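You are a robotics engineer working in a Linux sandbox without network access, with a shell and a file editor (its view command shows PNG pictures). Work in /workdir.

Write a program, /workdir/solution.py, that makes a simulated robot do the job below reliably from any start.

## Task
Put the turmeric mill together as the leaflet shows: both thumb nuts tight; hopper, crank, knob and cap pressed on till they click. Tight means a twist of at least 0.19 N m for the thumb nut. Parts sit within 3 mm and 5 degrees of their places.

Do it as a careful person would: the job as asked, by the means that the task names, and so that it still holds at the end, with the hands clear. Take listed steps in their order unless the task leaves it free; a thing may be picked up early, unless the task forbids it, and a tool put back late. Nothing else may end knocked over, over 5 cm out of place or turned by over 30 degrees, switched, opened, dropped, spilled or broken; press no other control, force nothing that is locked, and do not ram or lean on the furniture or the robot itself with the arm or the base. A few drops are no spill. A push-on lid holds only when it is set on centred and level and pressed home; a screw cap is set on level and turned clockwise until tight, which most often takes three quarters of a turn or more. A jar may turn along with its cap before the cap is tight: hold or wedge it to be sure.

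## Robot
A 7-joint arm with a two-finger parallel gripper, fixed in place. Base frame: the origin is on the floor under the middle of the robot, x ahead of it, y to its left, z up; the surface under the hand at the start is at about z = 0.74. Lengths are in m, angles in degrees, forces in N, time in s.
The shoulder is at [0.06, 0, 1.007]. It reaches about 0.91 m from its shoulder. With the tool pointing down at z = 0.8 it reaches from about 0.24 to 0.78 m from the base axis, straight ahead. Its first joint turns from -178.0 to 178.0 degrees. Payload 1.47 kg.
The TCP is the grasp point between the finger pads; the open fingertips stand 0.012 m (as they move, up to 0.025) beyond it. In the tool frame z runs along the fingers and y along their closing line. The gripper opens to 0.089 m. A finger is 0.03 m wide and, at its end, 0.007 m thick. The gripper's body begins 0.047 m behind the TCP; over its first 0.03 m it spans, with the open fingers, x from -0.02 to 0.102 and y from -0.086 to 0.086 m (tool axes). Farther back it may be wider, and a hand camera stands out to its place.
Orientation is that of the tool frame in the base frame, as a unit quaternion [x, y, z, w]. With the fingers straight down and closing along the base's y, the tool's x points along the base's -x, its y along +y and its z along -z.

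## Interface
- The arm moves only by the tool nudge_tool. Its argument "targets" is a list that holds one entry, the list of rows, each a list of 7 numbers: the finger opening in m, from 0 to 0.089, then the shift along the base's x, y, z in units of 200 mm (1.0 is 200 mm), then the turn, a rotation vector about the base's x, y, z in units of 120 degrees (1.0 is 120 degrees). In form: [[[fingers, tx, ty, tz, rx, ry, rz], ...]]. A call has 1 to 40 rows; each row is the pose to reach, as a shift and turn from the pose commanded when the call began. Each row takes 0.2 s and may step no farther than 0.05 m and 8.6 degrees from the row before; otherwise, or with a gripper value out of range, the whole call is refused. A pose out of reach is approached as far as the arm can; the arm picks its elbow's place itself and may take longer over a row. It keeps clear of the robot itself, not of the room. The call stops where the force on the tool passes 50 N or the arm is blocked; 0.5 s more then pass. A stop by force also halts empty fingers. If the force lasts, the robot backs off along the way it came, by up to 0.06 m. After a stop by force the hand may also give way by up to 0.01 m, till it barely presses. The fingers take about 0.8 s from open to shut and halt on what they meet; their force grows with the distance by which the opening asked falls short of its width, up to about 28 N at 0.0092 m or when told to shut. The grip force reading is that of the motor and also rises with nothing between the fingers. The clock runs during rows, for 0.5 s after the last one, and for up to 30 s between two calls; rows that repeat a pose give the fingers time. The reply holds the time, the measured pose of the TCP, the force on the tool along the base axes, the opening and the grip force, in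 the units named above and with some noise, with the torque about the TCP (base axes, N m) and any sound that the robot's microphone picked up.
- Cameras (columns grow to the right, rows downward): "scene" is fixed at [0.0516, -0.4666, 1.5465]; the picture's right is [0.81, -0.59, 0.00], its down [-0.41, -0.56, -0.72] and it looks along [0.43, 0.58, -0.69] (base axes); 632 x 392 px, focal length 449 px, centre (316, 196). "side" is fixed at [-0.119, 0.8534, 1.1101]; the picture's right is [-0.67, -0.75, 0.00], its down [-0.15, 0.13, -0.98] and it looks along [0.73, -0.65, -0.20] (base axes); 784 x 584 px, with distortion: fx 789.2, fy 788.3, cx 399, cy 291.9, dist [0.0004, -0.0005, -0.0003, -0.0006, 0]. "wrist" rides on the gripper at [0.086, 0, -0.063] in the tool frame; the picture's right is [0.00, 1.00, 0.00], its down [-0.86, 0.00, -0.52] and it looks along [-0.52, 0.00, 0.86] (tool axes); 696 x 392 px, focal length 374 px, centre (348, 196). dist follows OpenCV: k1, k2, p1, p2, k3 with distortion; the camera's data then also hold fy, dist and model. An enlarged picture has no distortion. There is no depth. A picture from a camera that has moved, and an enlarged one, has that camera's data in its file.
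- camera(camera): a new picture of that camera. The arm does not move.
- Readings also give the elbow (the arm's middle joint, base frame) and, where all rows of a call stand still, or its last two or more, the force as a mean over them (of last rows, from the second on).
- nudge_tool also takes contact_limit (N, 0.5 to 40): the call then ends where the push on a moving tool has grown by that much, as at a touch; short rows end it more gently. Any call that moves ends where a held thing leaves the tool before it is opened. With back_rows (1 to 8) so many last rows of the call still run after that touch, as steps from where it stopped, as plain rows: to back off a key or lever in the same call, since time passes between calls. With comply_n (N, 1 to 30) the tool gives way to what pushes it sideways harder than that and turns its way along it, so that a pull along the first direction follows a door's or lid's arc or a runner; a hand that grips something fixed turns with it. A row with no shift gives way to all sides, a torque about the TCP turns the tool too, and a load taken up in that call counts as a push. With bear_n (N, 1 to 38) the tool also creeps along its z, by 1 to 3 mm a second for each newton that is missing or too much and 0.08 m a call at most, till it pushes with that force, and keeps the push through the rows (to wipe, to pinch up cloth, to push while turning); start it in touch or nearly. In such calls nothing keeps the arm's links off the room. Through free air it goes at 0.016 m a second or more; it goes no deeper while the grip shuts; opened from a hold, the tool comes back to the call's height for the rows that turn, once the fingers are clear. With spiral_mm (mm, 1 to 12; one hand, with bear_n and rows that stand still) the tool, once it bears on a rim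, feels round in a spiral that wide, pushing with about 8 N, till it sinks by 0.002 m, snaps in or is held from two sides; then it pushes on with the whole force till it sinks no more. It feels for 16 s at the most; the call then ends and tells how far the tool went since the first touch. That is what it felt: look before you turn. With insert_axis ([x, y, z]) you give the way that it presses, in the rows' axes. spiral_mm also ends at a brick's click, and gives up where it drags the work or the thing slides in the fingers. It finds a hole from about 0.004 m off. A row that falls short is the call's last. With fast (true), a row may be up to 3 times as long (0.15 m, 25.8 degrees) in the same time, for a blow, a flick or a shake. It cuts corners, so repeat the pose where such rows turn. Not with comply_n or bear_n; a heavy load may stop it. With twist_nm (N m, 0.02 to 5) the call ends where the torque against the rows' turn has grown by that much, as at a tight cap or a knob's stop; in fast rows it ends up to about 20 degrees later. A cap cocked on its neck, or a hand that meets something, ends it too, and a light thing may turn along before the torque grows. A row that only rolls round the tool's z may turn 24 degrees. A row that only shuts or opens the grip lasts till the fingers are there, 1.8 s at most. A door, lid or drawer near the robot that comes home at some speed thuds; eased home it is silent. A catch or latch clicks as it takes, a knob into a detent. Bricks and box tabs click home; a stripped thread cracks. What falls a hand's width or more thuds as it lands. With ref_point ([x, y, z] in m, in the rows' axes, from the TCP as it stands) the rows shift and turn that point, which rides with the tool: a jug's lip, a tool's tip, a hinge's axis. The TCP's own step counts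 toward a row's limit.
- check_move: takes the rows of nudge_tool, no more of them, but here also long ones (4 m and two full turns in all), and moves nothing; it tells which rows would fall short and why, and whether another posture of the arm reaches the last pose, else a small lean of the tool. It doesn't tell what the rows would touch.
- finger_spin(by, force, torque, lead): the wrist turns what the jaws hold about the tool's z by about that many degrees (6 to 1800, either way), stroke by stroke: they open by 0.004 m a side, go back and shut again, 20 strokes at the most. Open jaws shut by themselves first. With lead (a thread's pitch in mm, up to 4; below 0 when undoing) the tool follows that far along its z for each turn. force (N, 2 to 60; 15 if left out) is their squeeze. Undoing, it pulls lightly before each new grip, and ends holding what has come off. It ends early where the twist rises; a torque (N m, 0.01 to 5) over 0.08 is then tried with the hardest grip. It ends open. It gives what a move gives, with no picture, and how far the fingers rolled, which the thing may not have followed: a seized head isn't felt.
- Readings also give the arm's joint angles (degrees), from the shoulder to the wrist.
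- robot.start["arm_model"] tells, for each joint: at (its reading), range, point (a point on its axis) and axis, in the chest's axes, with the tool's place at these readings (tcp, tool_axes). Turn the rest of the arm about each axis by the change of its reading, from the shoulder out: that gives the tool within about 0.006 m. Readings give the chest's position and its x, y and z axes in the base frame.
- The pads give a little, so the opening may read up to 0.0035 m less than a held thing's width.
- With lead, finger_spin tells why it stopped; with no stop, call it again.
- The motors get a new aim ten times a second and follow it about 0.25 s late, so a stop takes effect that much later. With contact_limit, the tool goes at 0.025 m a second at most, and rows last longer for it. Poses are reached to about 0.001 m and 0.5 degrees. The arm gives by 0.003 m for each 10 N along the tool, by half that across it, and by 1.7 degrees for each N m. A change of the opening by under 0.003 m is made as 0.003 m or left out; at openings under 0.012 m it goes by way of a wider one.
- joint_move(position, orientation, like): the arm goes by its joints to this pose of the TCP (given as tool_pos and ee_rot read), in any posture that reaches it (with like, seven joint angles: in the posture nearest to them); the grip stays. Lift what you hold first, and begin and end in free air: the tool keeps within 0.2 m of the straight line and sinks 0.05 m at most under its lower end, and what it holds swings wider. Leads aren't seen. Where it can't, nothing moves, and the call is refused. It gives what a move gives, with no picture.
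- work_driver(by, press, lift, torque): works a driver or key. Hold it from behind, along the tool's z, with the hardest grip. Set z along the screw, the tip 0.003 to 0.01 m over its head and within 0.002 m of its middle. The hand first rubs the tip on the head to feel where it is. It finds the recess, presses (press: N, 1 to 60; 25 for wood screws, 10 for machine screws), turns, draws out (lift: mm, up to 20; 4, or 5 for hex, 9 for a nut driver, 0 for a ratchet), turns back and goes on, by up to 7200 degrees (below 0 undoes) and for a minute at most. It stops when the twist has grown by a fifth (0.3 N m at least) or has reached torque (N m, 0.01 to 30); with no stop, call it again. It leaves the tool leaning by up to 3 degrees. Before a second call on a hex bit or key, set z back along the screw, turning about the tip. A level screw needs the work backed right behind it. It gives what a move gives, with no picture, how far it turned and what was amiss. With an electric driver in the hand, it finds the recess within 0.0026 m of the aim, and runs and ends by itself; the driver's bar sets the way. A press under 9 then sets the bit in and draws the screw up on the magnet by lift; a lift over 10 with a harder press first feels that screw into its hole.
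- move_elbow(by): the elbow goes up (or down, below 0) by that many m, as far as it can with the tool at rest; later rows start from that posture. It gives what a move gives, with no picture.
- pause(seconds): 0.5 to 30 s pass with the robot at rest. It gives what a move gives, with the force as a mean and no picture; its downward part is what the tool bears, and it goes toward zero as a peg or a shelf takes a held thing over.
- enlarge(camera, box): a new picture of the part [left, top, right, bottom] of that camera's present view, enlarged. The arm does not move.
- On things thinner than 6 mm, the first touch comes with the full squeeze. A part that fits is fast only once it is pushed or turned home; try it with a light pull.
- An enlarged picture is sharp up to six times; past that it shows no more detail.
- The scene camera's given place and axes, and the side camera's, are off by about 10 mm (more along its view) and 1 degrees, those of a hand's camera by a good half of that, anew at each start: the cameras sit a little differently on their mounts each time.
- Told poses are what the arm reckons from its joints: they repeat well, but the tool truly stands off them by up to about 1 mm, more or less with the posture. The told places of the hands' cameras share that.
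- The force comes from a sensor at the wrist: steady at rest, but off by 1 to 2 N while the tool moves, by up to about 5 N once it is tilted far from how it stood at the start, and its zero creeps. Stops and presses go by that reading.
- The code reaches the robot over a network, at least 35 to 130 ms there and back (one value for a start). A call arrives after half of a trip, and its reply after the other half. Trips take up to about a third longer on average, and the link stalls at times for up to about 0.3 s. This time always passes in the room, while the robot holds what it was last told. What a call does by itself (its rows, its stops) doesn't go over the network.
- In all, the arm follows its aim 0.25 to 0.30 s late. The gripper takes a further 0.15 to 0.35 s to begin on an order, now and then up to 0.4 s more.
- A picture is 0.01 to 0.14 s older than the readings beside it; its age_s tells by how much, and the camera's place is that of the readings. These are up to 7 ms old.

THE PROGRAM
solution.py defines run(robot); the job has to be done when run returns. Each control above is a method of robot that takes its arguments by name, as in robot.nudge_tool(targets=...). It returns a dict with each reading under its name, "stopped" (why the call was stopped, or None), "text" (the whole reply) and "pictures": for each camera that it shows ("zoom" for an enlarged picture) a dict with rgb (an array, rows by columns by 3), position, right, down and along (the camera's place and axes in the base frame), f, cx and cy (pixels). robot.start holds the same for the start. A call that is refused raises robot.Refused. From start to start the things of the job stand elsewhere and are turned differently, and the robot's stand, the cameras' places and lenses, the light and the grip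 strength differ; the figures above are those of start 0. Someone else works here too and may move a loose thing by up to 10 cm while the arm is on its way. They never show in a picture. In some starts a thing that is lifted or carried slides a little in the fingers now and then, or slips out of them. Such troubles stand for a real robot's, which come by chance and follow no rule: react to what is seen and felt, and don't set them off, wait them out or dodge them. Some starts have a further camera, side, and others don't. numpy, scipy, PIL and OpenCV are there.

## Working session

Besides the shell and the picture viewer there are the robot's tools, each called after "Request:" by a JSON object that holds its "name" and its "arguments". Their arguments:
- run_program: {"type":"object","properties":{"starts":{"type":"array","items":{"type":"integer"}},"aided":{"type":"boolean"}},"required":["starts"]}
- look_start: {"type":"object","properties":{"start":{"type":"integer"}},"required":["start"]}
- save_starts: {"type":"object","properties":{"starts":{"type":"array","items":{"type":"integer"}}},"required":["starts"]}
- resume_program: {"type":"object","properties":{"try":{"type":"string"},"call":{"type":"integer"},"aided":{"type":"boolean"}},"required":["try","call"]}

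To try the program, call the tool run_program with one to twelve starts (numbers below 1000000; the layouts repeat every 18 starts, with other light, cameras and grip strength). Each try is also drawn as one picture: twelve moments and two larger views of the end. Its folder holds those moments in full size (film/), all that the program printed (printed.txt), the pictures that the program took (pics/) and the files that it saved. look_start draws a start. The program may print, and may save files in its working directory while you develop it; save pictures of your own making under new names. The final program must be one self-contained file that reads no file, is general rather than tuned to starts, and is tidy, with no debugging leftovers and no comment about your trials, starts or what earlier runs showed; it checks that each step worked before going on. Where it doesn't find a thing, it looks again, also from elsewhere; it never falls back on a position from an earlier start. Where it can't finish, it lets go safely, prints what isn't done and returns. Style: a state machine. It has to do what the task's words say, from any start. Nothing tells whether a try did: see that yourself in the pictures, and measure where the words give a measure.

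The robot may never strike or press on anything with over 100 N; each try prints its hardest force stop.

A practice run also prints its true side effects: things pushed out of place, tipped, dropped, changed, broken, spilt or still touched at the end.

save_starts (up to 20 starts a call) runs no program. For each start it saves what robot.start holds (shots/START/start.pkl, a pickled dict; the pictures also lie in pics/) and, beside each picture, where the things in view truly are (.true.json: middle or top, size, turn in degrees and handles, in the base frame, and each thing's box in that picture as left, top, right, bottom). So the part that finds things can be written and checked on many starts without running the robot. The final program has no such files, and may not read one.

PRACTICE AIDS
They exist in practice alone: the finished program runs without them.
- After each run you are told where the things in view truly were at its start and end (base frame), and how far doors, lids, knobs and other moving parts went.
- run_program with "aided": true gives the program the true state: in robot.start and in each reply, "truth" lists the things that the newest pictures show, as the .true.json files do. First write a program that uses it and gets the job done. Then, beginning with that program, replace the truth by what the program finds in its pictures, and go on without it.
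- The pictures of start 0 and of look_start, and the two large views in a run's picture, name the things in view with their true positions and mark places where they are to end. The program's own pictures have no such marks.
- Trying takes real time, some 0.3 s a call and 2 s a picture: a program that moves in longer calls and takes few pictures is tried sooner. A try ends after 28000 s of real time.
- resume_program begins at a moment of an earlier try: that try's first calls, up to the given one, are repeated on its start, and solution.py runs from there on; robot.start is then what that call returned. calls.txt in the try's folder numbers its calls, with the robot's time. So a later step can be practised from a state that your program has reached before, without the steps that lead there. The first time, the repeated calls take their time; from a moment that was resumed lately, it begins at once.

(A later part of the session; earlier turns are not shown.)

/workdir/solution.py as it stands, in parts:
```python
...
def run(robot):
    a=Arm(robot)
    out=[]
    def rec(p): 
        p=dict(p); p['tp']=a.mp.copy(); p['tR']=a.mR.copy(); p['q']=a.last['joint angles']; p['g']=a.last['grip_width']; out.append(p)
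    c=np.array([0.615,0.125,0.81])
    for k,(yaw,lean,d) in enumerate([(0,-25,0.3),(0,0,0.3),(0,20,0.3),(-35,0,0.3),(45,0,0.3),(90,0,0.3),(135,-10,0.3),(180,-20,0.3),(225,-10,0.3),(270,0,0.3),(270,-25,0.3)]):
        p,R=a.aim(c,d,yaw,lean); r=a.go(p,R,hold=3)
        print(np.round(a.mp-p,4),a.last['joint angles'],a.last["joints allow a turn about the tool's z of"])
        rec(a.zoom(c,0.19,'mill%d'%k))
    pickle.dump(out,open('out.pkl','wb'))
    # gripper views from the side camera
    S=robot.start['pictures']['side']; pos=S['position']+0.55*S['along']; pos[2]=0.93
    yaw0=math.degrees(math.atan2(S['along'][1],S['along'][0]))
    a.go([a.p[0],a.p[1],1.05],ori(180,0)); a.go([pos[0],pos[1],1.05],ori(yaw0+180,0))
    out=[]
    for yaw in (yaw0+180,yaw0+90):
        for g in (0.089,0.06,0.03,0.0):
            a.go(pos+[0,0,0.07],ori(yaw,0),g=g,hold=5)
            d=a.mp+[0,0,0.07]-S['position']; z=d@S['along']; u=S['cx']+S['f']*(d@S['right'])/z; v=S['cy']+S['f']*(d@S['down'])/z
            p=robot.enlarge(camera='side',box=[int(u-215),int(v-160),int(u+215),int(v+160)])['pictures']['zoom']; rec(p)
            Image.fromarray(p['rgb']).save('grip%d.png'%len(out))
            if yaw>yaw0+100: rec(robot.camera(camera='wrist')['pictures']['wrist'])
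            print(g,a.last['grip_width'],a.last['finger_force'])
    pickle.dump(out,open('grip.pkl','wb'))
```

View /workdir/pics/m1.png

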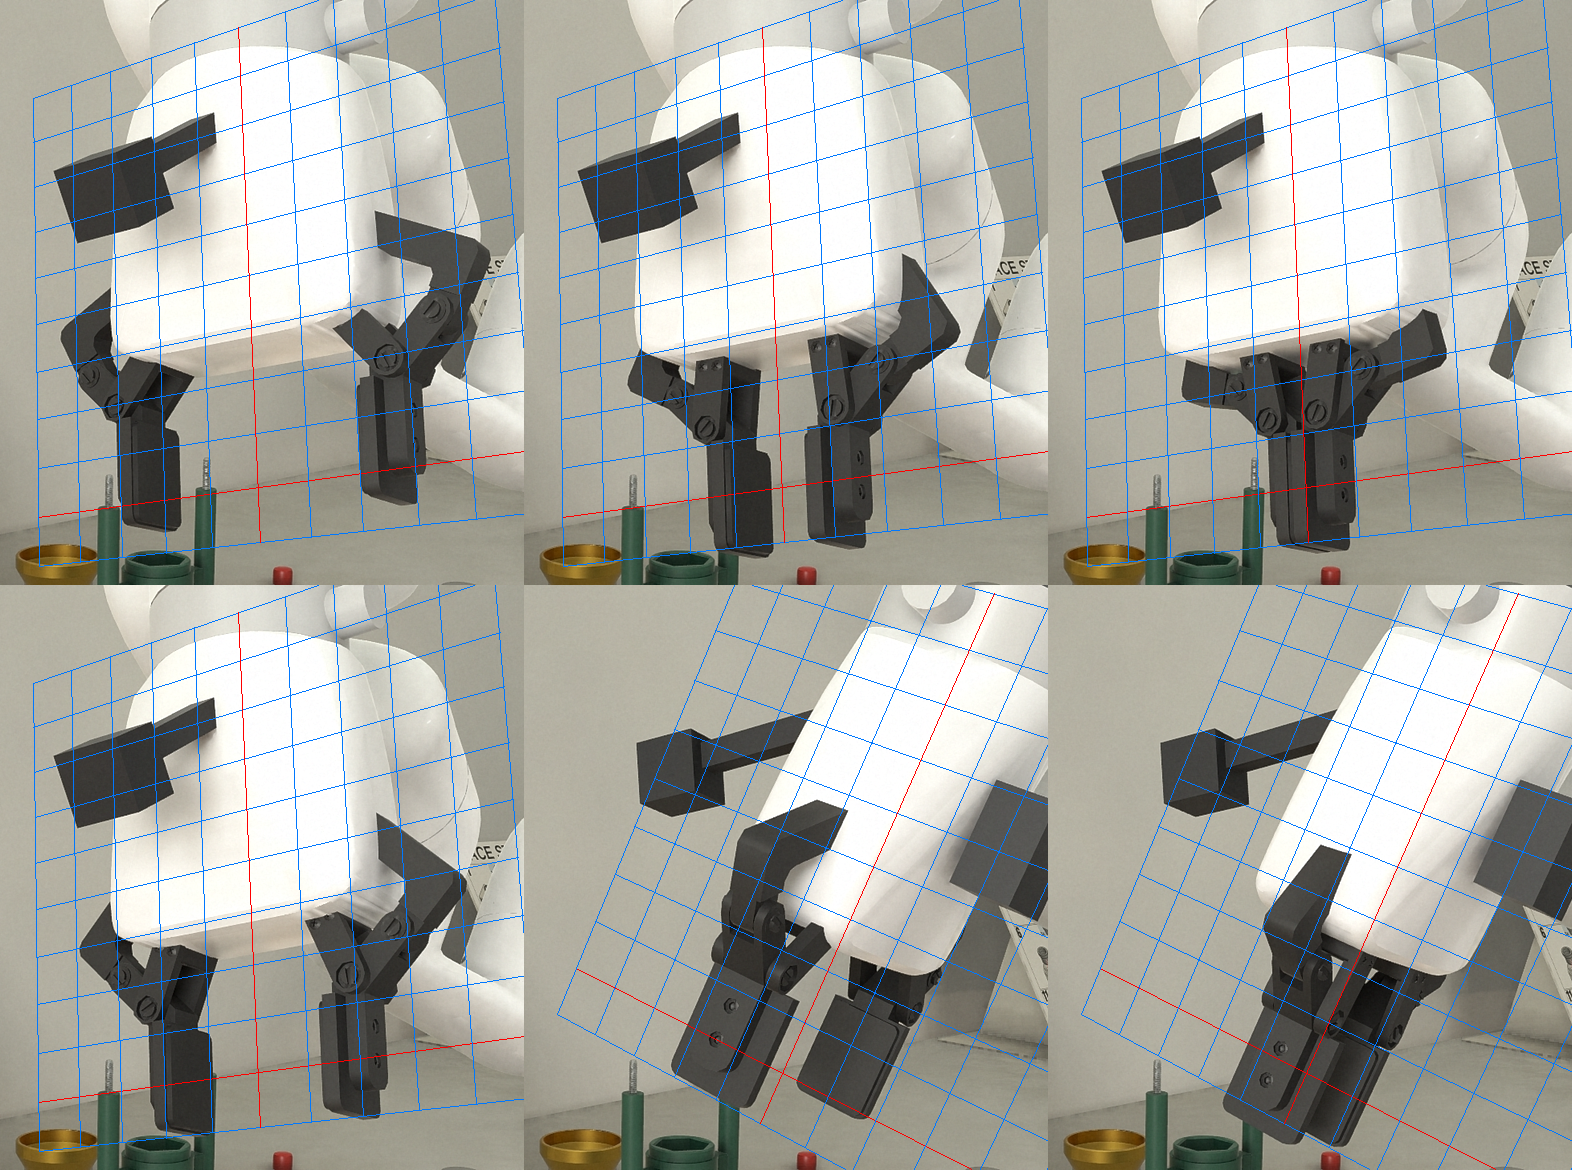

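```bash
cd /workdir
cat > dev/p0_head.py <<'E'
"""Puts the turmeric mill together as its leaflet shows.

The hand camera does the seeing: drawn shapes are fitted to the edges in its pictures.
A state machine takes the parts in the leaflet's order: find, pick, fit, check.
"""
import math
from dataclasses import dataclass, field

import cv2
import numpy as np
from scipy.spatial.transform import Rotation

MM = 0.001
TABLE_Z = 0.74
UP = np.array([0.0, 0.0, 1.0])


# ---------------------------------------------------------------- geometry

def unit(v):
    return v / (np.linalg.norm(v, axis=-1, keepdims=True) + 1e-12)


def wrap(angle, period=360.0):
    return (angle + period / 2) % period - period / 2


def turn(vector):
    """The rotation matrix of a rotation vector in degrees."""
    return Rotation.from_rotvec(np.asarray(vector, float), degrees=True).as_matrix()


def turn_vector(matrix):
    return Rotation.from_matrix(matrix).as_rotvec(degrees=True)


def heading(v):
    return math.degrees(math.atan2(v[1], v[0]))


def level(angle):
    """The level unit vector with this heading."""
    return np.array([math.cos(math.radians(angle)), math.sin(math.radians(angle)), 0.0])


def angle_between(a, b):
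    return math.degrees(math.atan2(np.linalg.norm(np.cross(a, b)), np.dot(a, b)))


class Pose:
    """A place p and an attitude R."""

    def __init__(self, p=(0, 0, 0), R=None):
        self.p = np.array(p, float)
        self.R = np.eye(3) if R is None else np.array(R, float)

    def __matmul__(self, other):
        return Pose(self.p + self.R @ other.p, self.R @ other.R)

    def inverse(self):
        return Pose(-self.R.T @ self.p, self.R.T)

    def outer(self, points):
        return np.asarray(points) @ self.R.T + self.p

    def inner(self, points):
        return (np.asarray(points) - self.p) @ self.R

    def shifted(self, by):
        return Pose(self.p + by, self.R)

    def turned(self, vector, about=None):
        about = self.p if about is None else about
        R = turn(vector)
        return Pose(about + R @ (self.p - about), R @ self.R)

    def towards(self, other, share):
        step = turn_vector(other.R @ self.R.T)
        return Pose(self.p + share * (other.p - self.p), turn(share * step) @ self.R)

    def gap(self, other):
        """Distance and angle to another pose."""
        return np.linalg.norm(other.p - self.p), np.linalg.norm(turn_vector(other.R @ self.R.T))

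    @property
    def axis(self):
        return self.R[:, 2]

    @property
    def yaw(self):
        return heading(self.R[:, 0])


def upright(p, yaw=0.0):
    return Pose(p, turn([0, 0, yaw]))

E
cat > dev/p1_shapes.py <<'E'

# ---------------------------------------------------------------- shapes (given in mm)

class Turned:
    """A round piece: (z, radius) pairs from the bottom up. A cut takes material away."""

    def __init__(self, profile, at=(0, 0), cut=False):
        self.z, self.r = np.array(profile, float).T * MM
        self.at, self.cut = np.array([*at, 0.0]) * MM, cut
        self.low = self.at + [-self.r.max(), -self.r.max(), self.z[0]]
        self.high = self.at + [self.r.max(), self.r.max(), self.z[-1]]

    def depth(self, P):
        z = P[..., 2]
        side = np.interp(z, self.z, self.r) - np.hypot(P[..., 0] - self.at[0], P[..., 1] - self.at[1])
        return np.minimum(side, np.minimum(z - self.z[0], self.z[-1] - z))

    def edges(self, eye, step):
        for z, r in zip(self.z, self.r):
            a = np.linspace(0, 2 * np.pi, max(10, int(2 * np.pi * r / step)), endpoint=False)
            out = np.c_[np.cos(a), np.sin(a), 0 * a]
            yield self.at + z * UP + r * out, np.cross(UP, out)
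        if self.cut:
            return
        e = eye - self.at
        for z0, r0, z1, r1 in zip(self.z, self.r, self.z[1:], self.r[1:]):
            if z1 - z0 < 1.2 * MM:
                continue
            cosine = (r0 + (r1 - r0) / (z1 - z0) * (e[2] - z0)) / (math.hypot(e[0], e[1]) + 1e-9)
            if abs(cosine) < 1:
                for side in (-1, 1):
                    out = level(heading(e) + side * math.degrees(math.acos(cosine)))
                    yield line_points(self.at + z0 * UP + r0 * out, self.at + z1 * UP + r1 * out, step)


class Prism:
    """A convex outline, its corners anticlockwise, drawn up from z0 to z1."""

    def __init__(self, corners, z0, z1, cut=False):
        self.corners = np.c_[np.array(corners, float) * MM, np.zeros(len(corners))]
        self.z0, self.z1, self.cut = z0 * MM, z1 * MM, cut
        self.normals = unit(np.cross(np.roll(self.corners, -1, 0) - self.corners, UP))
        self.offsets = (self.normals * self.corners).sum(1)
        self.low, self.high = self.corners.min(0) + self.z0 * UP, self.corners.max(0) + self.z1 * UP

    def depth(self, P):
        depth = np.minimum(P[..., 2] - self.z0, self.z1 - P[..., 2])
        for normal, offset in zip(self.normals, self.offsets):
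            depth = np.minimum(depth, offset - P[..., 0] * normal[0] - P[..., 1] * normal[1])
        return depth

    def edges(self, eye, step):
        for a, b in zip(self.corners, np.roll(self.corners, -1, 0)):
            yield line_points(a + self.z0 * UP, b + self.z0 * UP, step)
            yield line_points(a + self.z1 * UP, b + self.z1 * UP, step)
            yield line_points(a + self.z0 * UP, a + self.z1 * UP, step)


def line_points(a, b, step):
    count = max(1, round(np.linalg.norm(b - a) / step))
    share = (np.arange(count)[:, None] + 0.5) / count
    return a + share * (b - a), np.tile(unit(b - a), (count, 1))


def box(x0, x1, y0, y1, z0, z1, cut=False):
    return Prism([(x0, y0), (x1, y0), (x1, y1), (x0, y1)], z0, z1, cut)


def hexagon(flats, z0, z1, cut=False):
    return Prism([flats / math.sqrt(3) * level(30 + 60 * k)[:2] for k in range(6)], z0, z1, cut)


def bore(radius, z0, z1, at=(0, 0)):
    return Turned([(z0, radius), (z1, radius)], at, cut=True)


class Shape:
    """A solid made of pieces."""

    def __init__(self, *pieces):
        self.pieces = pieces
        self.low = np.min([piece.low for piece in pieces], 0)
        self.high = np.max([piece.high for piece in pieces], 0)
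        self.middle = (self.low + self.high) / 2
        self.size = float((self.high - self.low).max())

    def contains(self, P, margin):
        """Which points lie deeper in the material than margin (or near it, if that is negative)."""
        P = np.asarray(P)
        found = np.zeros(P.shape[:-1], bool)
        near = ((P > self.low + min(margin, 0)) & (P < self.high - min(margin, 0))).all(-1)
        Q = P[near]
        inside = np.zeros(len(Q), bool)
        for piece in self.pieces:
            if not piece.cut:
                inside |= piece.depth(Q) > margin
        for piece in self.pieces:
            if piece.cut:
                inside &= piece.depth(Q) < -margin
        found[near] = inside
        return found

    def hides(self, P, eye):
        """Which points the solid hides from the eye."""
        rays = unit(eye - P)
        with np.errstate(divide="ignore", invalid="ignore"):
            ends = np.stack([(self.low - P) / rays, (self.high - P) / rays])
        first = np.maximum(np.nanmax(ends.min(0), 1), 0.3 * MM)
        last = np.nanmin(ends.max(0), 1)
        through = np.flatnonzero(last > first)
        share = np.linspace(0, 1, 48) ** 1.6
        along = first[through, None] + (last - first)[through, None] * share
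        hidden = np.zeros(len(P), bool)
        hidden[through] = self.contains(P[through, None] + along[..., None] * rays[through, None], 0.1 * MM).any(1)
        return hidden

    def edges(self, eye, step):
        """Points on the edges that the eye sees, and the edges' directions."""
        parts = [edge for piece in self.pieces for edge in piece.edges(eye, step)]
        P, T = np.vstack([p for p, _ in parts]), np.vstack([t for _, t in parts])
        seen = ~self.hides(P, eye)
        return P[seen], T[seen]

E
cat > dev/p3_vision.py <<'E'

# ---------------------------------------------------------------- seeing

class View:
    """A picture with its camera. The camera's x is right, its y down, its z ahead."""

    def __init__(self, picture, mount):
        axes = np.array([picture["right"], picture["down"], picture["along"]]).T
        self.told = Pose(picture["position"], Rotation.from_matrix(axes).as_matrix())
        self.mount = mount
        self.f, self.centre = picture["f"], np.array([picture["cx"], picture["cy"]]) - 0.5
        self.rgb = np.ascontiguousarray(picture["rgb"])
        self.extent = np.array(self.rgb.shape[1::-1])
        self.tones = cv2.GaussianBlur(np.log(self.rgb.astype(np.float32) + 20), (0, 0), 0.8)

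    @property
    def camera(self):
        return self.told @ self.mount

    def project(self, P, camera=None):
        Q = (camera or self.camera).inner(P)
        return self.centre + self.f * Q[..., :2] / np.maximum(Q[..., 2:], 1e-3)

    def rays(self, pixels):
        Q = (np.asarray(pixels, float) - self.centre) / self.f
        return np.concatenate([Q, np.ones_like(Q[..., :1])], -1) @ self.camera.R.T

    def at_height(self, pixels, z):
        rays, eye = self.rays(pixels), self.camera.p
        return eye + rays * (z - eye[2]) / np.minimum(rays[..., 2:], -1e-3)

    def pixel_size(self, point):
        return max(self.camera.inner(point)[2], 0.02) / self.f

    def shows(self, pixels, margin=2):
        return ((pixels > margin) & (pixels < self.extent - 1 - margin)).all(-1)

    def sample(self, image, pixels):
        pixels = np.asarray(pixels, np.float32)
        flat = pixels.reshape(len(pixels), -1, 2)
        values = cv2.remap(image, flat, None, cv2.INTER_LINEAR, borderMode=cv2.BORDER_REPLICATE)
        return values.reshape(pixels.shape[:-1] + image.shape[2:])


class Outline:
    """The edges of a shape that one view should show."""

    def __init__(self, view, shape, pose, screens=(), count=60):
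        self.view = view
        eye = view.camera.p
        step = max(shape.size / count, 2.5 * view.pixel_size(pose.outer(shape.middle)))
        P, T = shape.edges(pose.inner(eye), step)
        self.total = len(P)
        seen = view.shows(view.project(pose.outer(P)), 3)
        for screen, place in screens:
            seen &= ~screen.hides(place.inner(pose.outer(P)), place.inner(eye))
        self.P, self.T = P[seen], T[seen]

    def pixels(self, pose):
        """Where the edge points fall, and the directions across the edges."""
        pixels = self.view.project(pose.outer(self.P))
        along = unit(self.view.project(pose.outer(self.P + 0.1 * MM * self.T)) - pixels)
        return pixels, along[:, ::-1] * [-1, 1]

    def slopes(self, pose, reach):
        """How fast the picture changes across each edge, up to reach pixels to either side."""
        pixels, across = self.pixels(pose)
        steps = np.arange(-reach - 1, reach + 2)
        line = pixels[:, None] + steps[:, None] * across[:, None]
        beside = across[:, None, ::-1] * [-1, 1]
        tones = sum(self.view.sample(self.view.tones, line + k * beside) for k in (-1.5, 0, 1.5)) / 3
        return pixels, across, np.linalg.norm(tones[:, 2:] - tones[:, :-2], axis=2) / 2

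    def match(self, pose, reach):
        """For each edge point the likeliest edge of the picture: its pixel, normal and weight."""
        pixels, across, slope = self.slopes(pose, int(reach) + 2)
        steps = np.arange(slope.shape[1] - 2) - (int(reach) + 1)
        left, mid, right = slope[:, :-2], slope[:, 1:-1], slope[:, 2:]
        strength = np.where((mid > left) & (mid >= right), np.clip(mid - EDGE_NOISE, 0, None), 0)
        strength = strength / (strength + EDGE_CLEAR)
        best = (strength * np.exp(-2 * (steps / reach) ** 2)).argmax(1)
        pick = np.arange(len(best)), best
        bend = np.minimum(left[pick] - 2 * mid[pick] + right[pick], -1e-9)
        offset = steps[best] + np.clip(0.5 * (left[pick] - right[pick]) / bend, -0.5, 0.5)
        return pixels + offset[:, None] * across, across, strength[pick]


EDGE_NOISE = 0.012
EDGE_CLEAR = 0.03


def settle(misses, count, weights, scales, stiffness=None, offset=None):
    """A few robust Gauss-Newton steps on count numbers; misses(x) gives the residuals."""
    x = np.zeros(count)
    r0 = misses(x)
    J = np.stack([(misses(0.01 * e) - r0) / 0.01 for e in np.eye(count)], 1)
    stiffness = np.full(count, 1e-3) if stiffness is None else stiffness
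    offset = np.zeros(count) if offset is None else offset
    for _ in range(5):
        w = weights / (1 + ((r0 + J @ x) / scales) ** 2) ** 2
        x = -np.linalg.solve(J.T @ (w[:, None] * J) + np.diag(stiffness), J.T @ (w * r0) + stiffness * offset)
    return x

E
cat > dev/build.py <<'E'
import glob,sys,re
def source(extra=()):
    return ''.join(open(f).read() for f in sorted(glob.glob('/workdir/dev/p[0-9]*_*.py'))+list(extra))
if __name__=='__main__':
    open('/workdir/solution.py','w').write(source(sys.argv[1:]))
E
cat > dev/meas.py <<'E'
import sys,pickle; sys.path.insert(0,'/workdir/dev')
import build; exec(build.source())
def overlay(view,items,scale=1):
    im=cv2.resize(view.rgb,None,fx=scale,fy=scale,interpolation=cv2.INTER_CUBIC)
    im=(255*(im/255.)**0.7).astype(np.uint8)
    for sh,pose,*scr in items:
        o=Outline(view,sh,pose,scr[0] if scr else ())
        for u in (o.pixels(pose)[0]+.5)*scale-.5: cv2.circle(im,(int(round(u[0]*16)),int(round(u[1]*16))),12,(255,0,255),-1,cv2.LINE_AA,4)
    return im
def save(name,ims,cols):
    H=max(i.shape[0] for i in ims);W=max(i.shape[1] for i in ims)
    M=np.zeros((H*((len(ims)+cols-1)//cols),W*cols,3),np.uint8)
    for k,i in enumerate(ims): M[k//cols*H:k//cols*H+i.shape[0],k%cols*W:k%cols*W+i.shape[1]]=i
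    cv2.imwrite('/workdir/pics/'+name+'.png',M[:,:,::-1])
def tri(views,pix):
    A=np.zeros((3,3));b=np.zeros(3)
    for v,u in zip(views,pix):
        d=unit(v.rays(np.array(u)));M=np.eye(3)-np.outer(d,d);A+=M;b+=M@v.camera.p
    X=np.linalg.solve(A,b);return X,[np.round(v.project(X)-u,1) for v,u in zip(views,pix)]
E
python3 - <<'E'
exec(open('/workdir/dev/meas.py').read())
D=pickle.load(open('/workdir/runs/005_start0/out.pkl','rb'))
m=Pose()
V={k:View(p,m) for k,p in D.items()}
def px(k,u,v): return np.array([u-(k%3)*522,v-(k//3)*294])/0.75
for name,obs in dict(studR={0:(246,174),1:(761,256),2:(1290,230),3:(263,507),4:(752,572),5:(1243,519)},studL={0:(487,155),1:(975,240),4:(940,547)},
  postR={0:(231,161),1:(750,213),2:(1284,185),3:(252,474),4:(744,527),5:(1254,477)},
  scrFR={0:(175,69),1:(701,21),4:(700,306)},scrBR={0:(180,167),1:(697,108),2:(1215,70),3:(162,364),4:(699,351),5:(1245,351)},scrFL={0:(343,53),5:(1431,415),1:(893,3)},
  hexc={0:(297,131),1:(820,140),2:(1333,159),4:(817,437),5:(1329,459)},brass={0:(288,127),3:(284,344)}).items():
    print(name,*tri([V['mill%d'%k] for k in obs],[px(k,*u) for k,u in obs.items()]))
E
```

```text
studR [0.61968845 0.0731494  0.89775344] [array([-2.1,  5.5]), array([-0.5,  0.6]), array([ 2. , -0.8]), array([0.3, 5.2]), array([2.5, 0.3]), array([ 6.7, -4.4])]
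studL [0.61824199 0.1762162  0.89653674] [array([-5.9,  2.2]), array([-2. , -2.5]), array([5.7, 3.3])]
postR [0.62029079 0.07319084 0.870944  ] [array([-0.6,  4.4]), array([-0.1,  0.8]), array([0.8, 1. ]), array([-0.2,  7. ]), array([ 3. , -0.8]), array([ 7.7, -5.7])]
scrFR [0.5779905  0.06202668 0.74815222] [array([0.2, 0. ]), array([-0.2, -0.1]), array([-0.1,  0.1])]
scrBR [0.62857789 0.0577959  0.7633928 ] [array([ -6.2, -36.3]), array([ -1.7, -15.3]), array([ 35.9, -20.6]), array([70.8, 70.5]), array([-5.5, 26.8]), array([ 34.8, -14.6])]
scrFL [0.57920785 0.18133173 0.74980014] [array([-2.9,  3.9]), array([ 6.9, -0.2]), array([-1.4,  2.8])]
hexc [0.61859023 0.12265227 0.82318097] [array([-2.4,  5.4]), array([-2.7,  0.3]), array([ 2.3, -2.1]), array([0.9, 1.1]), array([4.6, 1.2])]
brass [0.61845783 0.1267388  0.80001655] [array([0.5, 0.6]), array([-0.9, -0.1])]
```

```bash
cd /workdir && cat >> dev/meas.py <<'E'
def alledges(sh,eye,step):
    parts=[e for pc in sh.pieces for e in pc.edges(eye,step)]
    return np.vstack([p for p,_ in parts]),np.vstack([t for _,t in parts])
def dimfit(views,make,dims,pose,mount=None,reaches=(4,3,2,1.5,1,1,.7,.7),free='xyw',fixed=(),count=70,posestiff=1e-3):
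    names=[k for k in dims if k not in fixed]
    def place(x): 
        d=dict(zip(free,x)); return pose.turned([d.get('u',0),d.get('v',0),d.get('w',0)]).shifted(MM*np.array([d.get('x',0),d.get('y',0),d.get('z',0)]))
    for reach in reaches:
        sh=make(**dims); Js=[];rs=[];ws=[];ss=[]
        for v in views:
            eye=pose.inner(v.camera.p); ps=v.pixel_size(pose.outer(sh.middle)); step=max(sh.size/count,2.5*ps)*1.0137
            P,T=alledges(sh,eye,step); seen=~sh.hides(P,eye)&v.shows(v.project(pose.outer(P)),3)
            if seen.sum()<10: continue
            o=Outline.__new__(Outline);o.view=v;o.P=P[seen];o.T=T[seen]
            rp=max(reach*MM/ps,2); q,n,w=o.match(pose,rp)
            f=lambda PP,po,cam=None:((v.project(po.outer(PP),cam)-q)*n).sum(1)
            r=f(o.P,pose); J=[(f(o.P,place(.01*e))-r)/.01 for e in np.eye(len(free))]
            for k in names:
                P2=alledges(make(**{**dims,k:dims[k]+1e-4}),eye,step)[0]
                J.append((f(P2[seen],pose)-r)/1e-4 if len(P2)==len(P) else 0*r)
            if mount is not None:
                J+=[(f(o.P,pose,v.camera@Pose(.01*MM*e[:3],turn(.01*e[3:])))-r)/.01 for e in np.eye(6)]
            Js.append(np.array(J).T);rs.append(r);ws.append(w);ss.append(0*r+rp/2.5)
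        J=np.vstack(Js);r=np.concatenate(rs);w0=np.concatenate(ws);s=np.concatenate(ss);x=np.zeros(J.shape[1])
        st=np.r_[np.full(len(free),posestiff),np.full(len(names),10.),np.full(0 if mount is None else 6,.1)]
        for _ in range(5):
            w=w0/(1+((r+J@x)/s)**2)**2; x=-np.linalg.solve(J.T@(w[:,None]*J)+np.diag(st),J.T@(w*r))
        pose=place(x[:len(free)])
        for k,d in zip(names,x[len(free):]): dims[k]+=d
        if mount is not None:
            m=mount@Pose(MM*x[-6:-3],turn(x[-3:])); mount.p,mount.R=m.p,m.R
        e=r+J@x
    print('rms px',np.sqrt((w*e*e).sum()/w.sum()).round(2),'pose',pose.p.round(4),round(pose.yaw,2),{k:round(float(v),2) for k,v in dims.items()})
    if mount is not None: print('mount',(mount.p/MM).round(2),turn_vector(mount.R).round(3))
    return pose
E
cat > dev/m_mill.py <<'E'
exec(open('/workdir/dev/meas.py').read())
D=pickle.load(open('/workdir/runs/005_start0/out.pkl','rb')); D2=pickle.load(open('/workdir/runs/006_start0/out.pkl','rb'))
m=Pose()
V=[View(p,m) for k,p in D.items() if 'mill' in k]+[View(p,m) for p in D2[:7]]
def mill(bx,by0,by1,bz,px,pr,pz,sz,sr,hr,h0,h1,nr,h2,fl,flz,sx,sy0,sy1,scr,scz,r0,r1,ry0,ry1,rz,bk,ay,a0,a1,br,bi,bz1):
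    P=[box(-bx,bx,by0,by1,0,bz),Turned([(h0,hr),(h1,hr),(h1,nr),(h2,nr)]),hexagon(fl,flz,h2,True),box(-r1,r1,ry1,bk,bz,rz)]
    for s in (-1,1):
        P+=[Turned([(bz,pr),(pz,pr),(pz,sr),(sz-1,sr),(sz,sr-1)],(s*px,0)),box(*sorted((s*r0,s*r1)),ry0,ry1,bz,rz),box(*sorted((s*(hr-1),s*(px-pr+1))),-ay,ay,a0,a1)]
        P+=[Turned([(bz,scr),(scz,scr)],(s*sx,y)) for y in (sy0,sy1)]
    P+=[bore(bi,flz-8,flz),bore(br,flz-.2,flz)]
    return Shape(*P)
dims=dict(bx=70,by0=-48,by1=48,bz=8,px=50,pr=8,pz=131,sz=157,sr=3,hr=26,h0=48,h1=75,nr=24,h2=84,fl=37,flz=58,sx=59,sy0=-37,sy1=37,scr=4,scz=9.5,r0=27,r1=31,ry0=-40,ry1=32,rz=16,bk=36,ay=7,a0=52,a1=70,br=7.5,bi=5.5,bz1=0)
pose=upright([0.618,0.124,0.74],-90)
pose=dimfit(V,mill,dims,pose,m,reaches=(6,5,4,3,3,2),free='xyw',fixed=list(dims))
pose=dimfit(V,mill,dims,pose,m,reaches=(3,3,2,2,1.5,1.5,1,1,.7,.7),free='xyw')
save('m1',[overlay(V[k],[(mill(**dims),pose)]) for k in (0,2,8,10,1,16)],2)
pickle.dump((m.p,m.R),open('/workdir/dev/mount0.pkl','wb'))
E
time python3 dev/m_mill.py
```

```text
rms px 1.39 pose [0.6181 0.1246 0.74  ] -89.94 {'bx': 70.0, 'by0': -48.0, 'by1': 48.0, 'bz': 8.0, 'px': 50.0, 'pr': 8.0, 'pz': 131.0, 'sz': 157.0, 'sr': 3.0, 'hr': 26.0, 'h0': 48.0, 'h1': 75.0, 'nr': 24.0, 'h2': 84.0, 'fl': 37.0, 'flz': 58.0, 'sx': 59.0, 'sy0': -37.0, 'sy1': 37.0, 'scr': 4.0, 'scz': 9.5, 'r0': 27.0, 'r1': 31.0, 'ry0': -40.0, 'ry1': 32.0, 'rz': 16.0, 'bk': 36.0, 'ay': 7.0, 'a0': 52.0, 'a1': 70.0, 'br': 7.5, 'bi': 5.5, 'bz1': 0.0}
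mount [-0.27 -2.27 11.51] [-0.444  0.976 -0.307]
rms px 0.47 pose [0.619  0.1239 0.74  ] -90.05 {'bx': 68.93, 'by0': -47.38, 'by1': 47.3, 'bz': 9.95, 'px': 50.09, 'pr': 7.95, 'pz': 134.56, 'sz': 158.93, 'sr': 3.0, 'hr': 27.05, 'h0': 54.81, 'h1': 80.9, 'nr': 24.53, 'h2': 87.76, 'fl': 36.68, 'flz': 62.97, 'sx': 59.32, 'sy0': -37.15, 'sy1': 37.44, 'scr': 4.08, 'scz': 11.2, 'r0': 26.85, 'r1': 30.61, 'ry0': -39.77, 'ry1': 31.18, 'rz': 18.4, 'bk': 37.25, 'ay': 6.75, 'a0': 57.49, 'a1': 73.97, 'br': 7.24, 'bi': 6.06, 'bz1': 0.0}
mount [ 0.18 -0.88  8.86] [-0.573  0.745  0.245]
real	0m35.543s
user	0m36.216s
sys	0m0.309s
```

View /workdir/pics/m1.png

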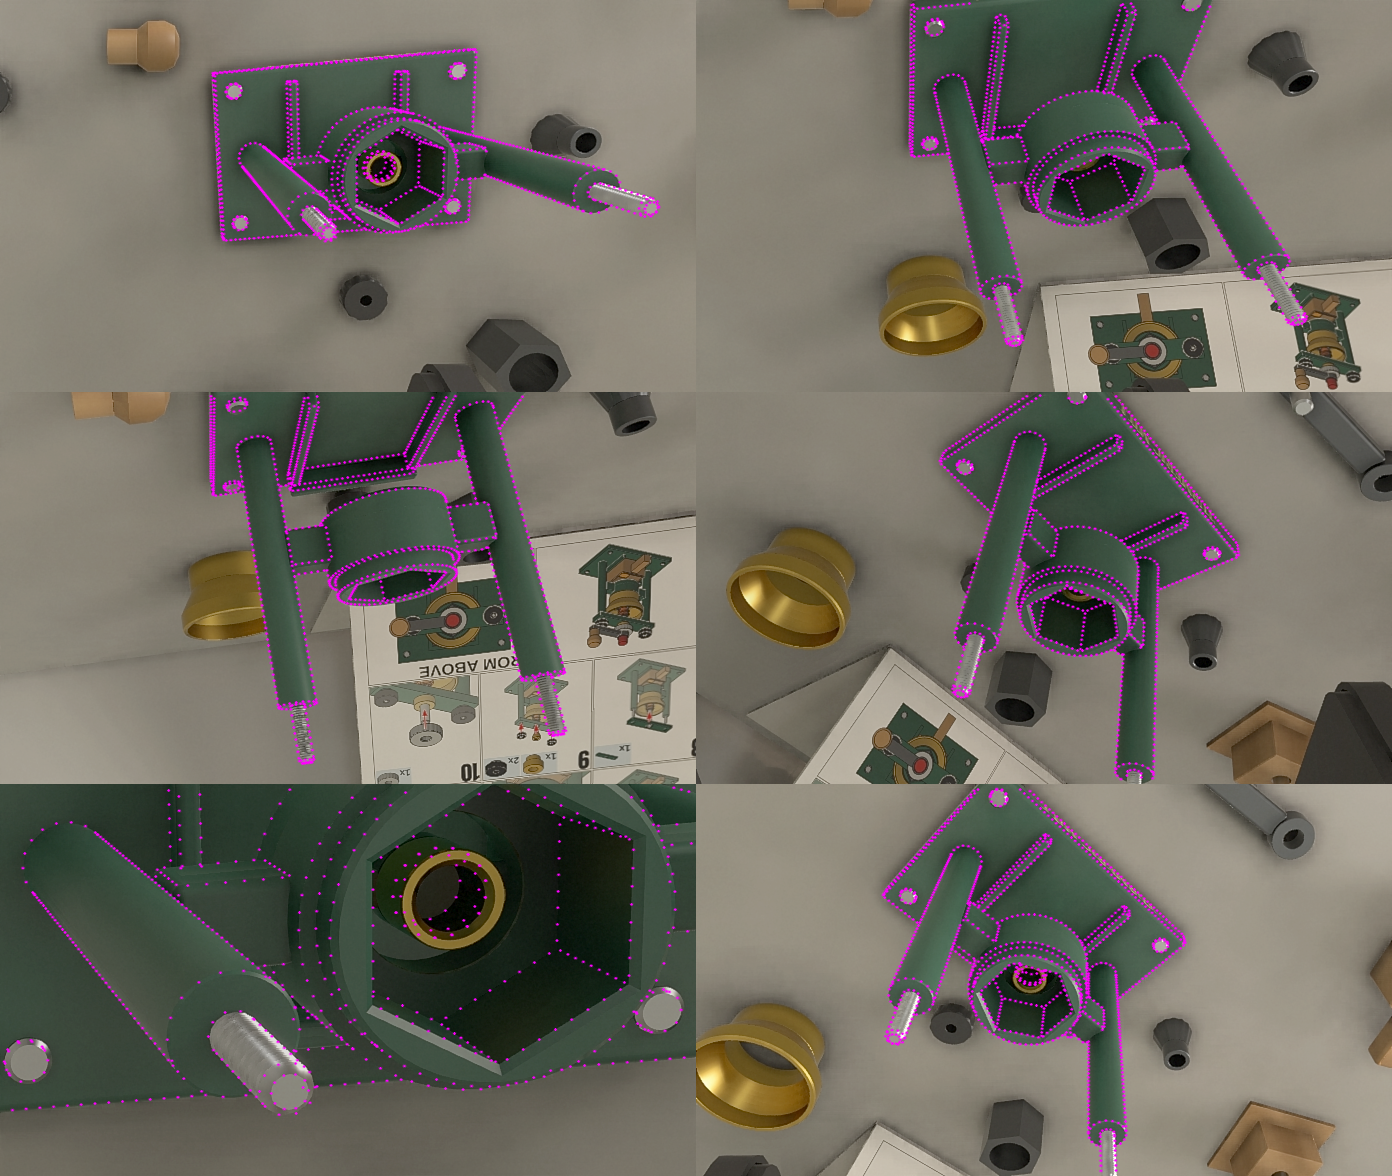

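```bash
cd /workdir && cat > dev/p4_arm.py <<'E'

# ---------------------------------------------------------------- the arm

FINGERS_DOWN = np.diag([-1.0, 1.0, -1.0])
WIDE_OPEN = 0.089


def tool_attitude(yaw, lean=0.0):
    """Fingers down with the camera toward yaw + 180; a positive lean lifts the camera's side."""
    return turn([0, 0, yaw]) @ turn([0, lean, 0]) @ FINGERS_DOWN


def tip_length(opening):
    """How far the fingertips stand beyond the TCP."""
    return math.sqrt(0.055 ** 2 - (opening / 2 - 0.009) ** 2) - 0.030


def tilt_and_yaw(R):
    """Splits a tool attitude into a turn about the vertical and a tilt that follows it."""
    hinge = np.cross(-UP, R[:, 2])
    tilt = unit(hinge) * angle_between(-UP, R[:, 2])
    return tilt, heading((turn(-tilt) @ R @ FINGERS_DOWN)[:, 0])


class Kinematics:
    """Tells which poses the arm reaches, and where its links then are."""

    def __init__(self, start):
        model = start["arm_model"]
        chest = np.array(start["chest position"])
        self.at = np.radians(model["at"])
        self.low, self.high = np.radians(model["range"]).T
        self.points = np.array(model["point"]) + chest
        self.axes = unit(np.array(model["axis"]))
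        self.tool = Pose(model["tcp"] + chest, Rotation.from_matrix(np.array(model["tool_axes"]).T).as_matrix())
        self.shoulder = self.points[1]

    def forward(self, q):
        """The tool's pose, and a point and the axis of each joint."""
        turns = Rotation.from_rotvec(self.axes * (q - self.at)[:, None]).as_matrix()
        R, t = np.eye(3), np.zeros(3)
        points, axes = np.empty((7, 3)), np.empty((7, 3))
        for k in range(7):
            points[k], axes[k] = R @ self.points[k] + t, R @ self.axes[k]
            R = R @ turns[k]
            t = points[k] - R @ self.points[k]
        return Pose(t, R) @ self.tool, points, axes

    def solve(self, goal):
        """Joint angles in degrees with the elbow up, or None where the pose is out of reach."""
        wrist = goal.p - 0.247 * goal.axis - self.shoulder
        if not 0.2 < np.linalg.norm(wrist) < 0.73:
            return None
        azimuth = heading(wrist)
        q = np.radians([azimuth, 10, 0, 90, 0, 75, wrap(azimuth - 180 - tilt_and_yaw(goal.R)[1])])
        moving = [0, 1, 3, 4, 5, 6]
        for _ in range(25):
            pose, points, axes = self.forward(q)
            miss = np.r_[goal.p - pose.p, 0.2 * np.radians(turn_vector(goal.R @ pose.R.T))]
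            if np.linalg.norm(miss) < 0.3 * MM:
                q[6] = wrap(q[6], 2 * np.pi)
                inside = ((q > self.low + 0.03) & (q < self.high - 0.03)).all()
                return np.degrees(q) if inside and q[3] < math.radians(155) else None
            J = np.vstack([np.cross(axes, pose.p - points).T, 0.2 * axes.T])[:, moving]
            step = np.linalg.solve(J.T @ J + 1e-5 * np.eye(6), J.T @ miss)
            q[moving] += step * min(1.0, 0.5 / np.abs(step).max())
        return None

    def links(self, joints):
        """Points along the forearm and the wrist."""
        pose, points, axes = self.forward(np.radians(joints))
        bend = points[4] + axes[4] * np.dot(points[3] - points[4], axes[4])
        chain = [points[3], bend, points[4], points[6] - 0.097 * pose.axis, points[6]]
        return np.vstack([line_points(a, b, 0.025)[0] for a, b in zip(chain, chain[1:])])


class Blocked(Exception):
    """A move did not get where it should."""


class Arm:
    """Moves and pictures. Every move is reckoned from the measured pose."""

    def __init__(self, robot):
        self.robot = robot
        self.reading = robot.start
        self.opening = WIDE_OPEN
        self.kinematics = Kinematics(robot.start)
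        self.mount = Pose()
        self.lens = View(robot.start["pictures"]["wrist"], self.mount)
        self.told_mount = self.pose.inverse() @ self.lens.told

    @property
    def pose(self):
        return Pose(self.reading["tool_pos"], Rotation.from_quat(self.reading["ee_rot"]).as_matrix())

    @property
    def width(self):
        return self.reading["grip_width"]

    @property
    def force(self):
        return np.array(self.reading["wrist_force"])

    @property
    def hand_camera(self):
        """The camera's pose in the tool's frame."""
        return self.told_mount @ self.mount

    def call(self, control, **arguments):
        self.reading = getattr(self.robot, control)(**arguments)
        return self.reading

    def send(self, poses, **options):
        """Runs through the poses, one a row. Returns why it stopped, if it did."""
        origin = self.pose
        for first in range(0, len(poses), 40):
            batch = poses[first:first + 40]
            rows = [[self.opening, *(pose.p - origin.p) / 0.2, *turn_vector(pose.R @ origin.R.T) / 120] for pose in batch]
            self.call("nudge_tool", targets=[np.array(rows).tolist()], **options)
            if self.reading["stopped"]:
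                break
            origin = batch[-1]
        return self.reading["stopped"]

    def line(self, goal, step=0.04, rest=1, **options):
        """Goes straight to a pose."""
        return self.send(straight(self.pose, goal, step) + [goal] * rest, **options)

    def shift(self, by, **options):
        return self.line(self.pose.shifted(by), **options)

    def stand(self, rows=2, **options):
        return self.send([self.pose] * rows, **options)

    def set_opening(self, opening):
        self.opening = float(np.clip(opening, 0.0, WIDE_OPEN))
        self.stand(3)

    def sweep(self, start, goal, joints):
        """Poses round the arm's axis from start to goal, the wrist turning the way that its joint allows."""
        shoulder = self.kinematics.shoulder * [1, 1, 0]
        now = self.reading["joint angles"]
        ends = []
        for pose in (start, goal):
            offset = pose.p - shoulder
            tilt, yaw = tilt_and_yaw(pose.R)
            azimuth = heading(offset)
            ends.append(np.r_[azimuth, math.hypot(*offset[:2]), offset[2], turn([0, 0, -azimuth]) @ tilt, yaw])
        by_joints = ends[1][0] - ends[0][0] - (joints[6] + joints[4] / 2 - now[6] - now[4] / 2)
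        ends[1][6] = ends[0][6] + by_joints + wrap(ends[1][6] - ends[0][6] - by_joints)
        change = ends[1] - ends[0]
        length = math.hypot(math.radians(change[0]) * max(ends[0][1], ends[1][1]), *change[1:3])
        angle = abs(change[6]) + np.linalg.norm(change[3:6]) + abs(change[0]) * np.linalg.norm(ends[1][3:6]) / 50
        count = max(1, math.ceil(length / 0.045), math.ceil(angle / 8))
        poses = []
        for k in range(1, count + 1):
            azimuth, radius, z, *tilt, yaw = ends[0] + change * k / count
            poses.append(Pose(shoulder + radius * level(azimuth) + z * UP,
                              turn(turn([0, 0, azimuth]) @ tilt) @ tool_attitude(yaw)))
        return poses

    def look(self, point=None, span=None):
        """A picture from the hand; with a point, enlarged so that it is span high there."""
        if point is not None:
            Q = (self.pose @ self.hand_camera).inner(point)
            half = max(self.lens.f * span / Q[2] / 2, self.lens.extent[1] / 12) * self.lens.extent / self.lens.extent[1]
            if half[1] < 0.45 * self.lens.extent[1]:
                middle = np.clip(self.lens.centre + self.lens.f * Q[:2] / Q[2], half, self.lens.extent - half)
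                box = [int(round(edge)) for edge in (*(middle - half), *(middle + half))]
                return View(self.robot.enlarge(camera="wrist", box=box)["pictures"]["zoom"], self.mount)
        return View(self.robot.camera(camera="wrist")["pictures"]["wrist"], self.mount)

    def facing(self, point, distance, R, row=0.0):
        """The tool pose from which the camera sees a point; row is its angle below the picture's middle."""
        sight = self.hand_camera.outer(distance * np.array([0, math.sin(math.radians(row)), math.cos(math.radians(row))]))
        return Pose(point - R @ sight, R)


def straight(start, goal, step=0.04):
    distance, angle = start.gap(goal)
    count = max(1, math.ceil(distance / step), math.ceil(angle / 8))
    return [start.towards(goal, k / count) for k in range(1, count + 1)]

E
cat > dev/x_views.py <<'E'

import pickle
def run(robot):
    arm=Arm(robot); out={}
    T=robot.start['truth']
    def go(goal):
        q=arm.kinematics.solve(goal)
        if q is None: return False
        z=max(goal.p[2],arm.pose.p[2],0.99)
        a=Pose([*arm.pose.p[:2],z],arm.pose.R); b=Pose([*goal.p[:2],z],goal.R)
        st=arm.send(straight(arm.pose,a)+arm.sweep(a,b,q)+straight(b,goal)+[goal]*2)
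        log.append(f'{st} {np.round(arm.pose.gap(goal),4)} {q.round()} {arm.reading["joint angles"]}')
        return True
    def rec(name,c,span):
        v=arm.look(c,span)
        out.setdefault(name,[]).append(dict(rgb=v.rgb,position=v.told.p,right=v.told.R[:,0],down=v.told.R[:,1],along=v.told.R[:,2],f=v.f,cx=v.centre[0]+.5,cy=v.centre[1]+.5,tp=arm.pose.p,tR=arm.pose.R))
    log=[]
    arm.mount.p=np.array([0.2,-0.9,8.9])*MM; arm.mount.R=turn([-.57,.75,.25])
    c=np.array([0.619,0.124,0.815])
    for yaw,lean in [(-10,-20),(-10,0),(-10,22),(-50,0),(-90,-25),(-90,0),(-90,20),(-135,0),(-180,25),(-180,5),(-225,0),(-270,-20),(-270,0),(-270,20),(-310,0)]:
        if go(arm.facing(c,0.29,tool_attitude(yaw,lean))):
            rec('mill',c,0.18); rec('millz',c,0.07)
    for t in T:
        n=t['name'].split()[-1]+('2' if t['centre'][1]<0 and 'nut' in t['name'] else '')
        if 'cone' in t['name']: n='cone'
        if n=='nut': continue
        c=np.array(t['centre']); sz=max(t['size'])*1.3
        az=heading(c-[0.06,0,0])
        for yaw,lean in [(-15,15),(-90,-25),(-180,20),(-270,0)]:
            d=0.22
            while (g:=arm.facing(c,d,tool_attitude(az+yaw,lean))).p[2]<0.94 or (g@arm.hand_camera).p[2]<0.95: d+=0.01
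            if go(g):
                rec(n,c,sz)
                if n=='spindle': rec('tip',c+[0,0,0.058],0.03); rec('holder',c-[0,0,0.05],0.1)
    pickle.dump(out,open('out.pkl','wb')); open('log.txt','w').write('\n'.join(log))
E
python3 dev/build.py dev/x_views.py && python3 - <<'E'
exec(open('/workdir/dev/meas.py').read())
import time
st=pickle.load(open('/workdir/shots/0/start.pkl','rb'))
K=Kinematics(st);t=time.time()
print(K.solve(Pose(st['tool_pos'],Rotation.from_quat(st['ee_rot']).as_matrix())),st['joint angles'],time.time()-t)
for x in (0.3,0.7,0.76,0.78,0.82,0.86,0.9,0.92,0.94):
    print(x,[l for l in range(0,70,5) if K.solve(Pose([x,0,0.765],tool_attitude(-180,l))) is not None])
print(K.solve(Pose([0.78,0,0.765],tool_attitude(-180,10))))
E
```

```text
[  46.47305381  -19.58324978    0.          105.76278638   -0.15829735
   93.83212815 -133.41765838] [43.5, -19.7, 2.3, 105.9, 0.6, 93.7, -134.2] 0.0016167163848876953
0.3 []
0.7 [0, 5, 10, 15, 20, 25, 30, 35, 40, 45, 50, 55, 60, 65]
0.76 [0, 5, 10, 15, 20, 25, 30, 35, 40, 45, 50, 55, 60, 65]
0.78 [0, 5, 10, 15, 20, 25, 30, 35, 40, 45, 50, 55, 60, 65]
0.82 [10, 15, 20, 25, 30, 35, 40, 45, 50, 55, 60, 65]
0.86 [20, 25, 30, 35, 40, 45, 50, 55, 60, 65]
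0.9 [35, 40, 45, 50, 55, 60, 65]
0.92 [45, 50, 55, 60, 65]
0.94 []
[ 6.77158941e-04  5.72046896e+01  0.00000000e+00  6.66641978e+01
 -2.16126833e-04  4.61380273e+01  2.80001008e-03]
```

Request:
{"name": "run_program", "arguments": {"starts": [0], "aided": true}}

```text
start 0: the program ran to its end; ended at 287 s after 133 calls; force stops 0; side effects: none; picture: runs/007_start0/film.png
truly, at the start (base frame, m): catch scoop middle [0.491, 0.313, 0.757], turned 116.0 degrees; six-sided ring burr middle [0.75, 0.221, 0.757], turned 54.0 degrees; mill spindle middle [0.64, 0.37, 0.808], turned -66.0 degrees; brass spacer middle [0.593, 0.512, 0.746], turned -42.0 degrees; cone burr middle [0.622, 0.242, 0.753], turned 93.0 degrees; feed auger middle [0.483, 0.004, 0.75], turned 173.0 degrees; bearing bridge middle [0.388, -0.062, 0.745], turned 84.0 degrees; flanged bush middle [0.431, -0.23, 0.749], turned 44.0 degrees; fineness ring middle [0.58, -0.215, 0.745], turned 170.0 degrees; brass hopper middle [0.799, 0.068, 0.762], turned 54.0 degrees; thumb nut middle [0.707, 0.135, 0.747], turned -96.0 degrees; thumb nut middle [0.569, -0.069, 0.747], turned 69.0 degrees; mill crank middle [0.496, 0.154, 0.752], turned -82.0 degrees; crank knob middle [0.553, 0.019, 0.753], turned -95.0 degrees; red spindle cap middle [0.714, -0.131, 0.747], turned 6.0 degrees
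truly, at the end (base frame, m): catch scoop middle [0.491, 0.313, 0.757], turned 116.0 degrees; six-sided ring burr middle [0.75, 0.221, 0.757], turned 54.0 degrees; mill spindle middle [0.64, 0.37, 0.808], turned -66.0 degrees; brass spacer middle [0.593, 0.512, 0.746], turned -42.0 degrees; cone burr middle [0.622, 0.242, 0.753], turned 93.0 degrees; feed auger middle [0.483, 0.004, 0.75], turned 173.0 degrees; bearing bridge middle [0.388, -0.062, 0.745], turned 84.0 degrees; flanged bush middle [0.431, -0.23, 0.749], turned 44.0 degrees; fineness ring middle [0.58, -0.215, 0.745], turned 170.0 degrees; brass hopper middle [0.799, 0.068, 0.762], turned 54.0 degrees; thumb nut middle [0.707, 0.135, 0.747], turned -96.0 degrees; thumb nut middle [0.569, -0.069, 0.747], turned 69.0 degrees; mill crank middle [0.496, 0.154, 0.752], turned -82.0 degrees; crank knob middle [0.553, 0.019, 0.753], turned -95.0 degrees; red spindle cap middle [0.714, -0.131, 0.747], turned 6.0 degrees; lemon scent wick middle [0.538, -0.4, 0.758], turned -90.0 degrees
```

```bash
cd /workdir && R=$(ls -d runs/*|tail -1) && echo $R && head -24 $R/log.txt | cut -c1-150; grep -v ^None $R/log.txt
```

```text
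runs/007_start0
None [0.0005 0.1755] [  22.  -14.    0.  137.  -16.   41. -137.] [31.5, -14.6, -8.9, 137.0, -19.3, 42.0, -134.7]
None [4.000e-04 4.059e-01] [  15.    6.    0.  103.    0.   71. -155.] [30.4, 5.9, -15.8, 103.6, 1.4, 70.5, -156.0]
None [0.0006 0.1506] [  19.   12.    0.   95.    0.   73. -111.] [33.1, 12.7, -16.0, 95.2, 3.8, 72.4, -113.8]
None [0.0004 0.3974] [ 34.  45.   0.  53. -21.  96. -55.] [46.2, 46.6, -23.7, 54.6, -5.2, 93.1, -61.9]
None [0.0003 0.1811] [ 19.  23.   0.  81.   0.  77. -71.] [34.5, 23.7, -19.9, 80.7, 8.2, 76.9, -75.8]
None [0.0004 0.2936] [  5.  16.   0.  91.  21.  73. -91.] [21.1, 16.6, -19.1, 90.4, 26.6, 74.3, -94.4]
None [0.0011 0.4918] [ 16.  34.   0.  64.   0.  82. -29.] [32.5, 36.1, -27.2, 63.6, 16.1, 83.8, -37.0]
None [0.0006 0.3699] [ 15.  -1.   0. 118. -10.  39.  21.] [52.2, -1.1, -37.0, 118.0, -11.2, 39.6, 22.2]
None [0.0006 0.365 ] [12. 26.  0. 75. -1. 73. 12.] [38.3, 30.6, -37.2, 75.3, 18.0, 74.9, 2.1]
None [0.0008 0.7013] [ 7. 29.  0. 71.  0. 80. 52.] [35.0, 34.9, -42.8, 70.7, 23.1, 82.3, 39.4]
None [0.0006 0.5708] [-8. 20.  0. 92. 21. 72. 74.] [29.4, 27.4, -48.7, 90.3, 40.3, 81.0, 62.7]
None [4.000e-04 4.584e-01] [ 5. 18.  0. 88.  0. 74. 95.] [48.7, 26.7, -55.6, 87.3, 22.0, 77.7, 81.7]
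None [3.000e-04 4.069e-01] [ 20.  25.   0.  75. -19.  87. 113.] [58.1, 35.9, -56.7, 76.2, 9.5, 84.3, 95.2]
None [0.0006 0.581 ] [  7.   9.   0. 100.   0.  71. 138.] [66.7, 20.2, -69.0, 98.9, 19.8, 74.9, 123.5]
None [0.0007 0.4048] [  34.   23.    0.   90.    3.   82. -167.] [43.5, 22.8, -10.9, 89.9, 6.9, 82.3, -170.1]
None [0.001  0.1258] [ 67.  30.   0.  80. -21.  84. -54.] [79.3, 31.5, -17.6, 80.1, -13.1, 81.7, -59.4]
None [0.0004 0.0867] [ 36.   1.   0. 128.  -0.  32.   1.] [66.3, 1.1, -29.9, 127.4, 0.5, 31.7, 0.1]
None [0.0006 0.2294] [ 29.  14.   0. 102.   0.  64.  83.] [66.1, 18.5, -42.7, 102.0, 14.0, 64.7, 72.8]
None [0.0007 0.2981] [18. 37.  0. 75. -0. 47.  0.] [36.5, 40.3, -27.0, 74.7, 22.3, 49.4, -11.1]
None [0.0012 0.1757] [33. 27.  0. 91. -0. 42.  0.] [52.5, 29.1, -24.3, 91.1, 17.2, 42.9, -10.3]
None [0.041  6.6732] [29. 55.  0. 37.  0. 88. 87.] [34.9, 59.8, -25.1, 23.8, 21.9, 97.1, 75.8]
None [0.001  0.2855] [44. 42.  0. 69. -0. 50.  0.] [44.4, 41.5, -0.2, 68.7, -0.3, 49.7, 0.4]
None [0.0004 0.1543] [  22.   42.    0.   59.    4.   94. -167.] [8.9, 43.2, 23.5, 59.4, -10.9, 94.2, -159.3]
None [0.0005 0.3773] [ 51.  51.   0.  47. -22.  94. -62.] [48.7, 50.2, 4.8, 48.4, -25.4, 93.6, -60.0]
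```

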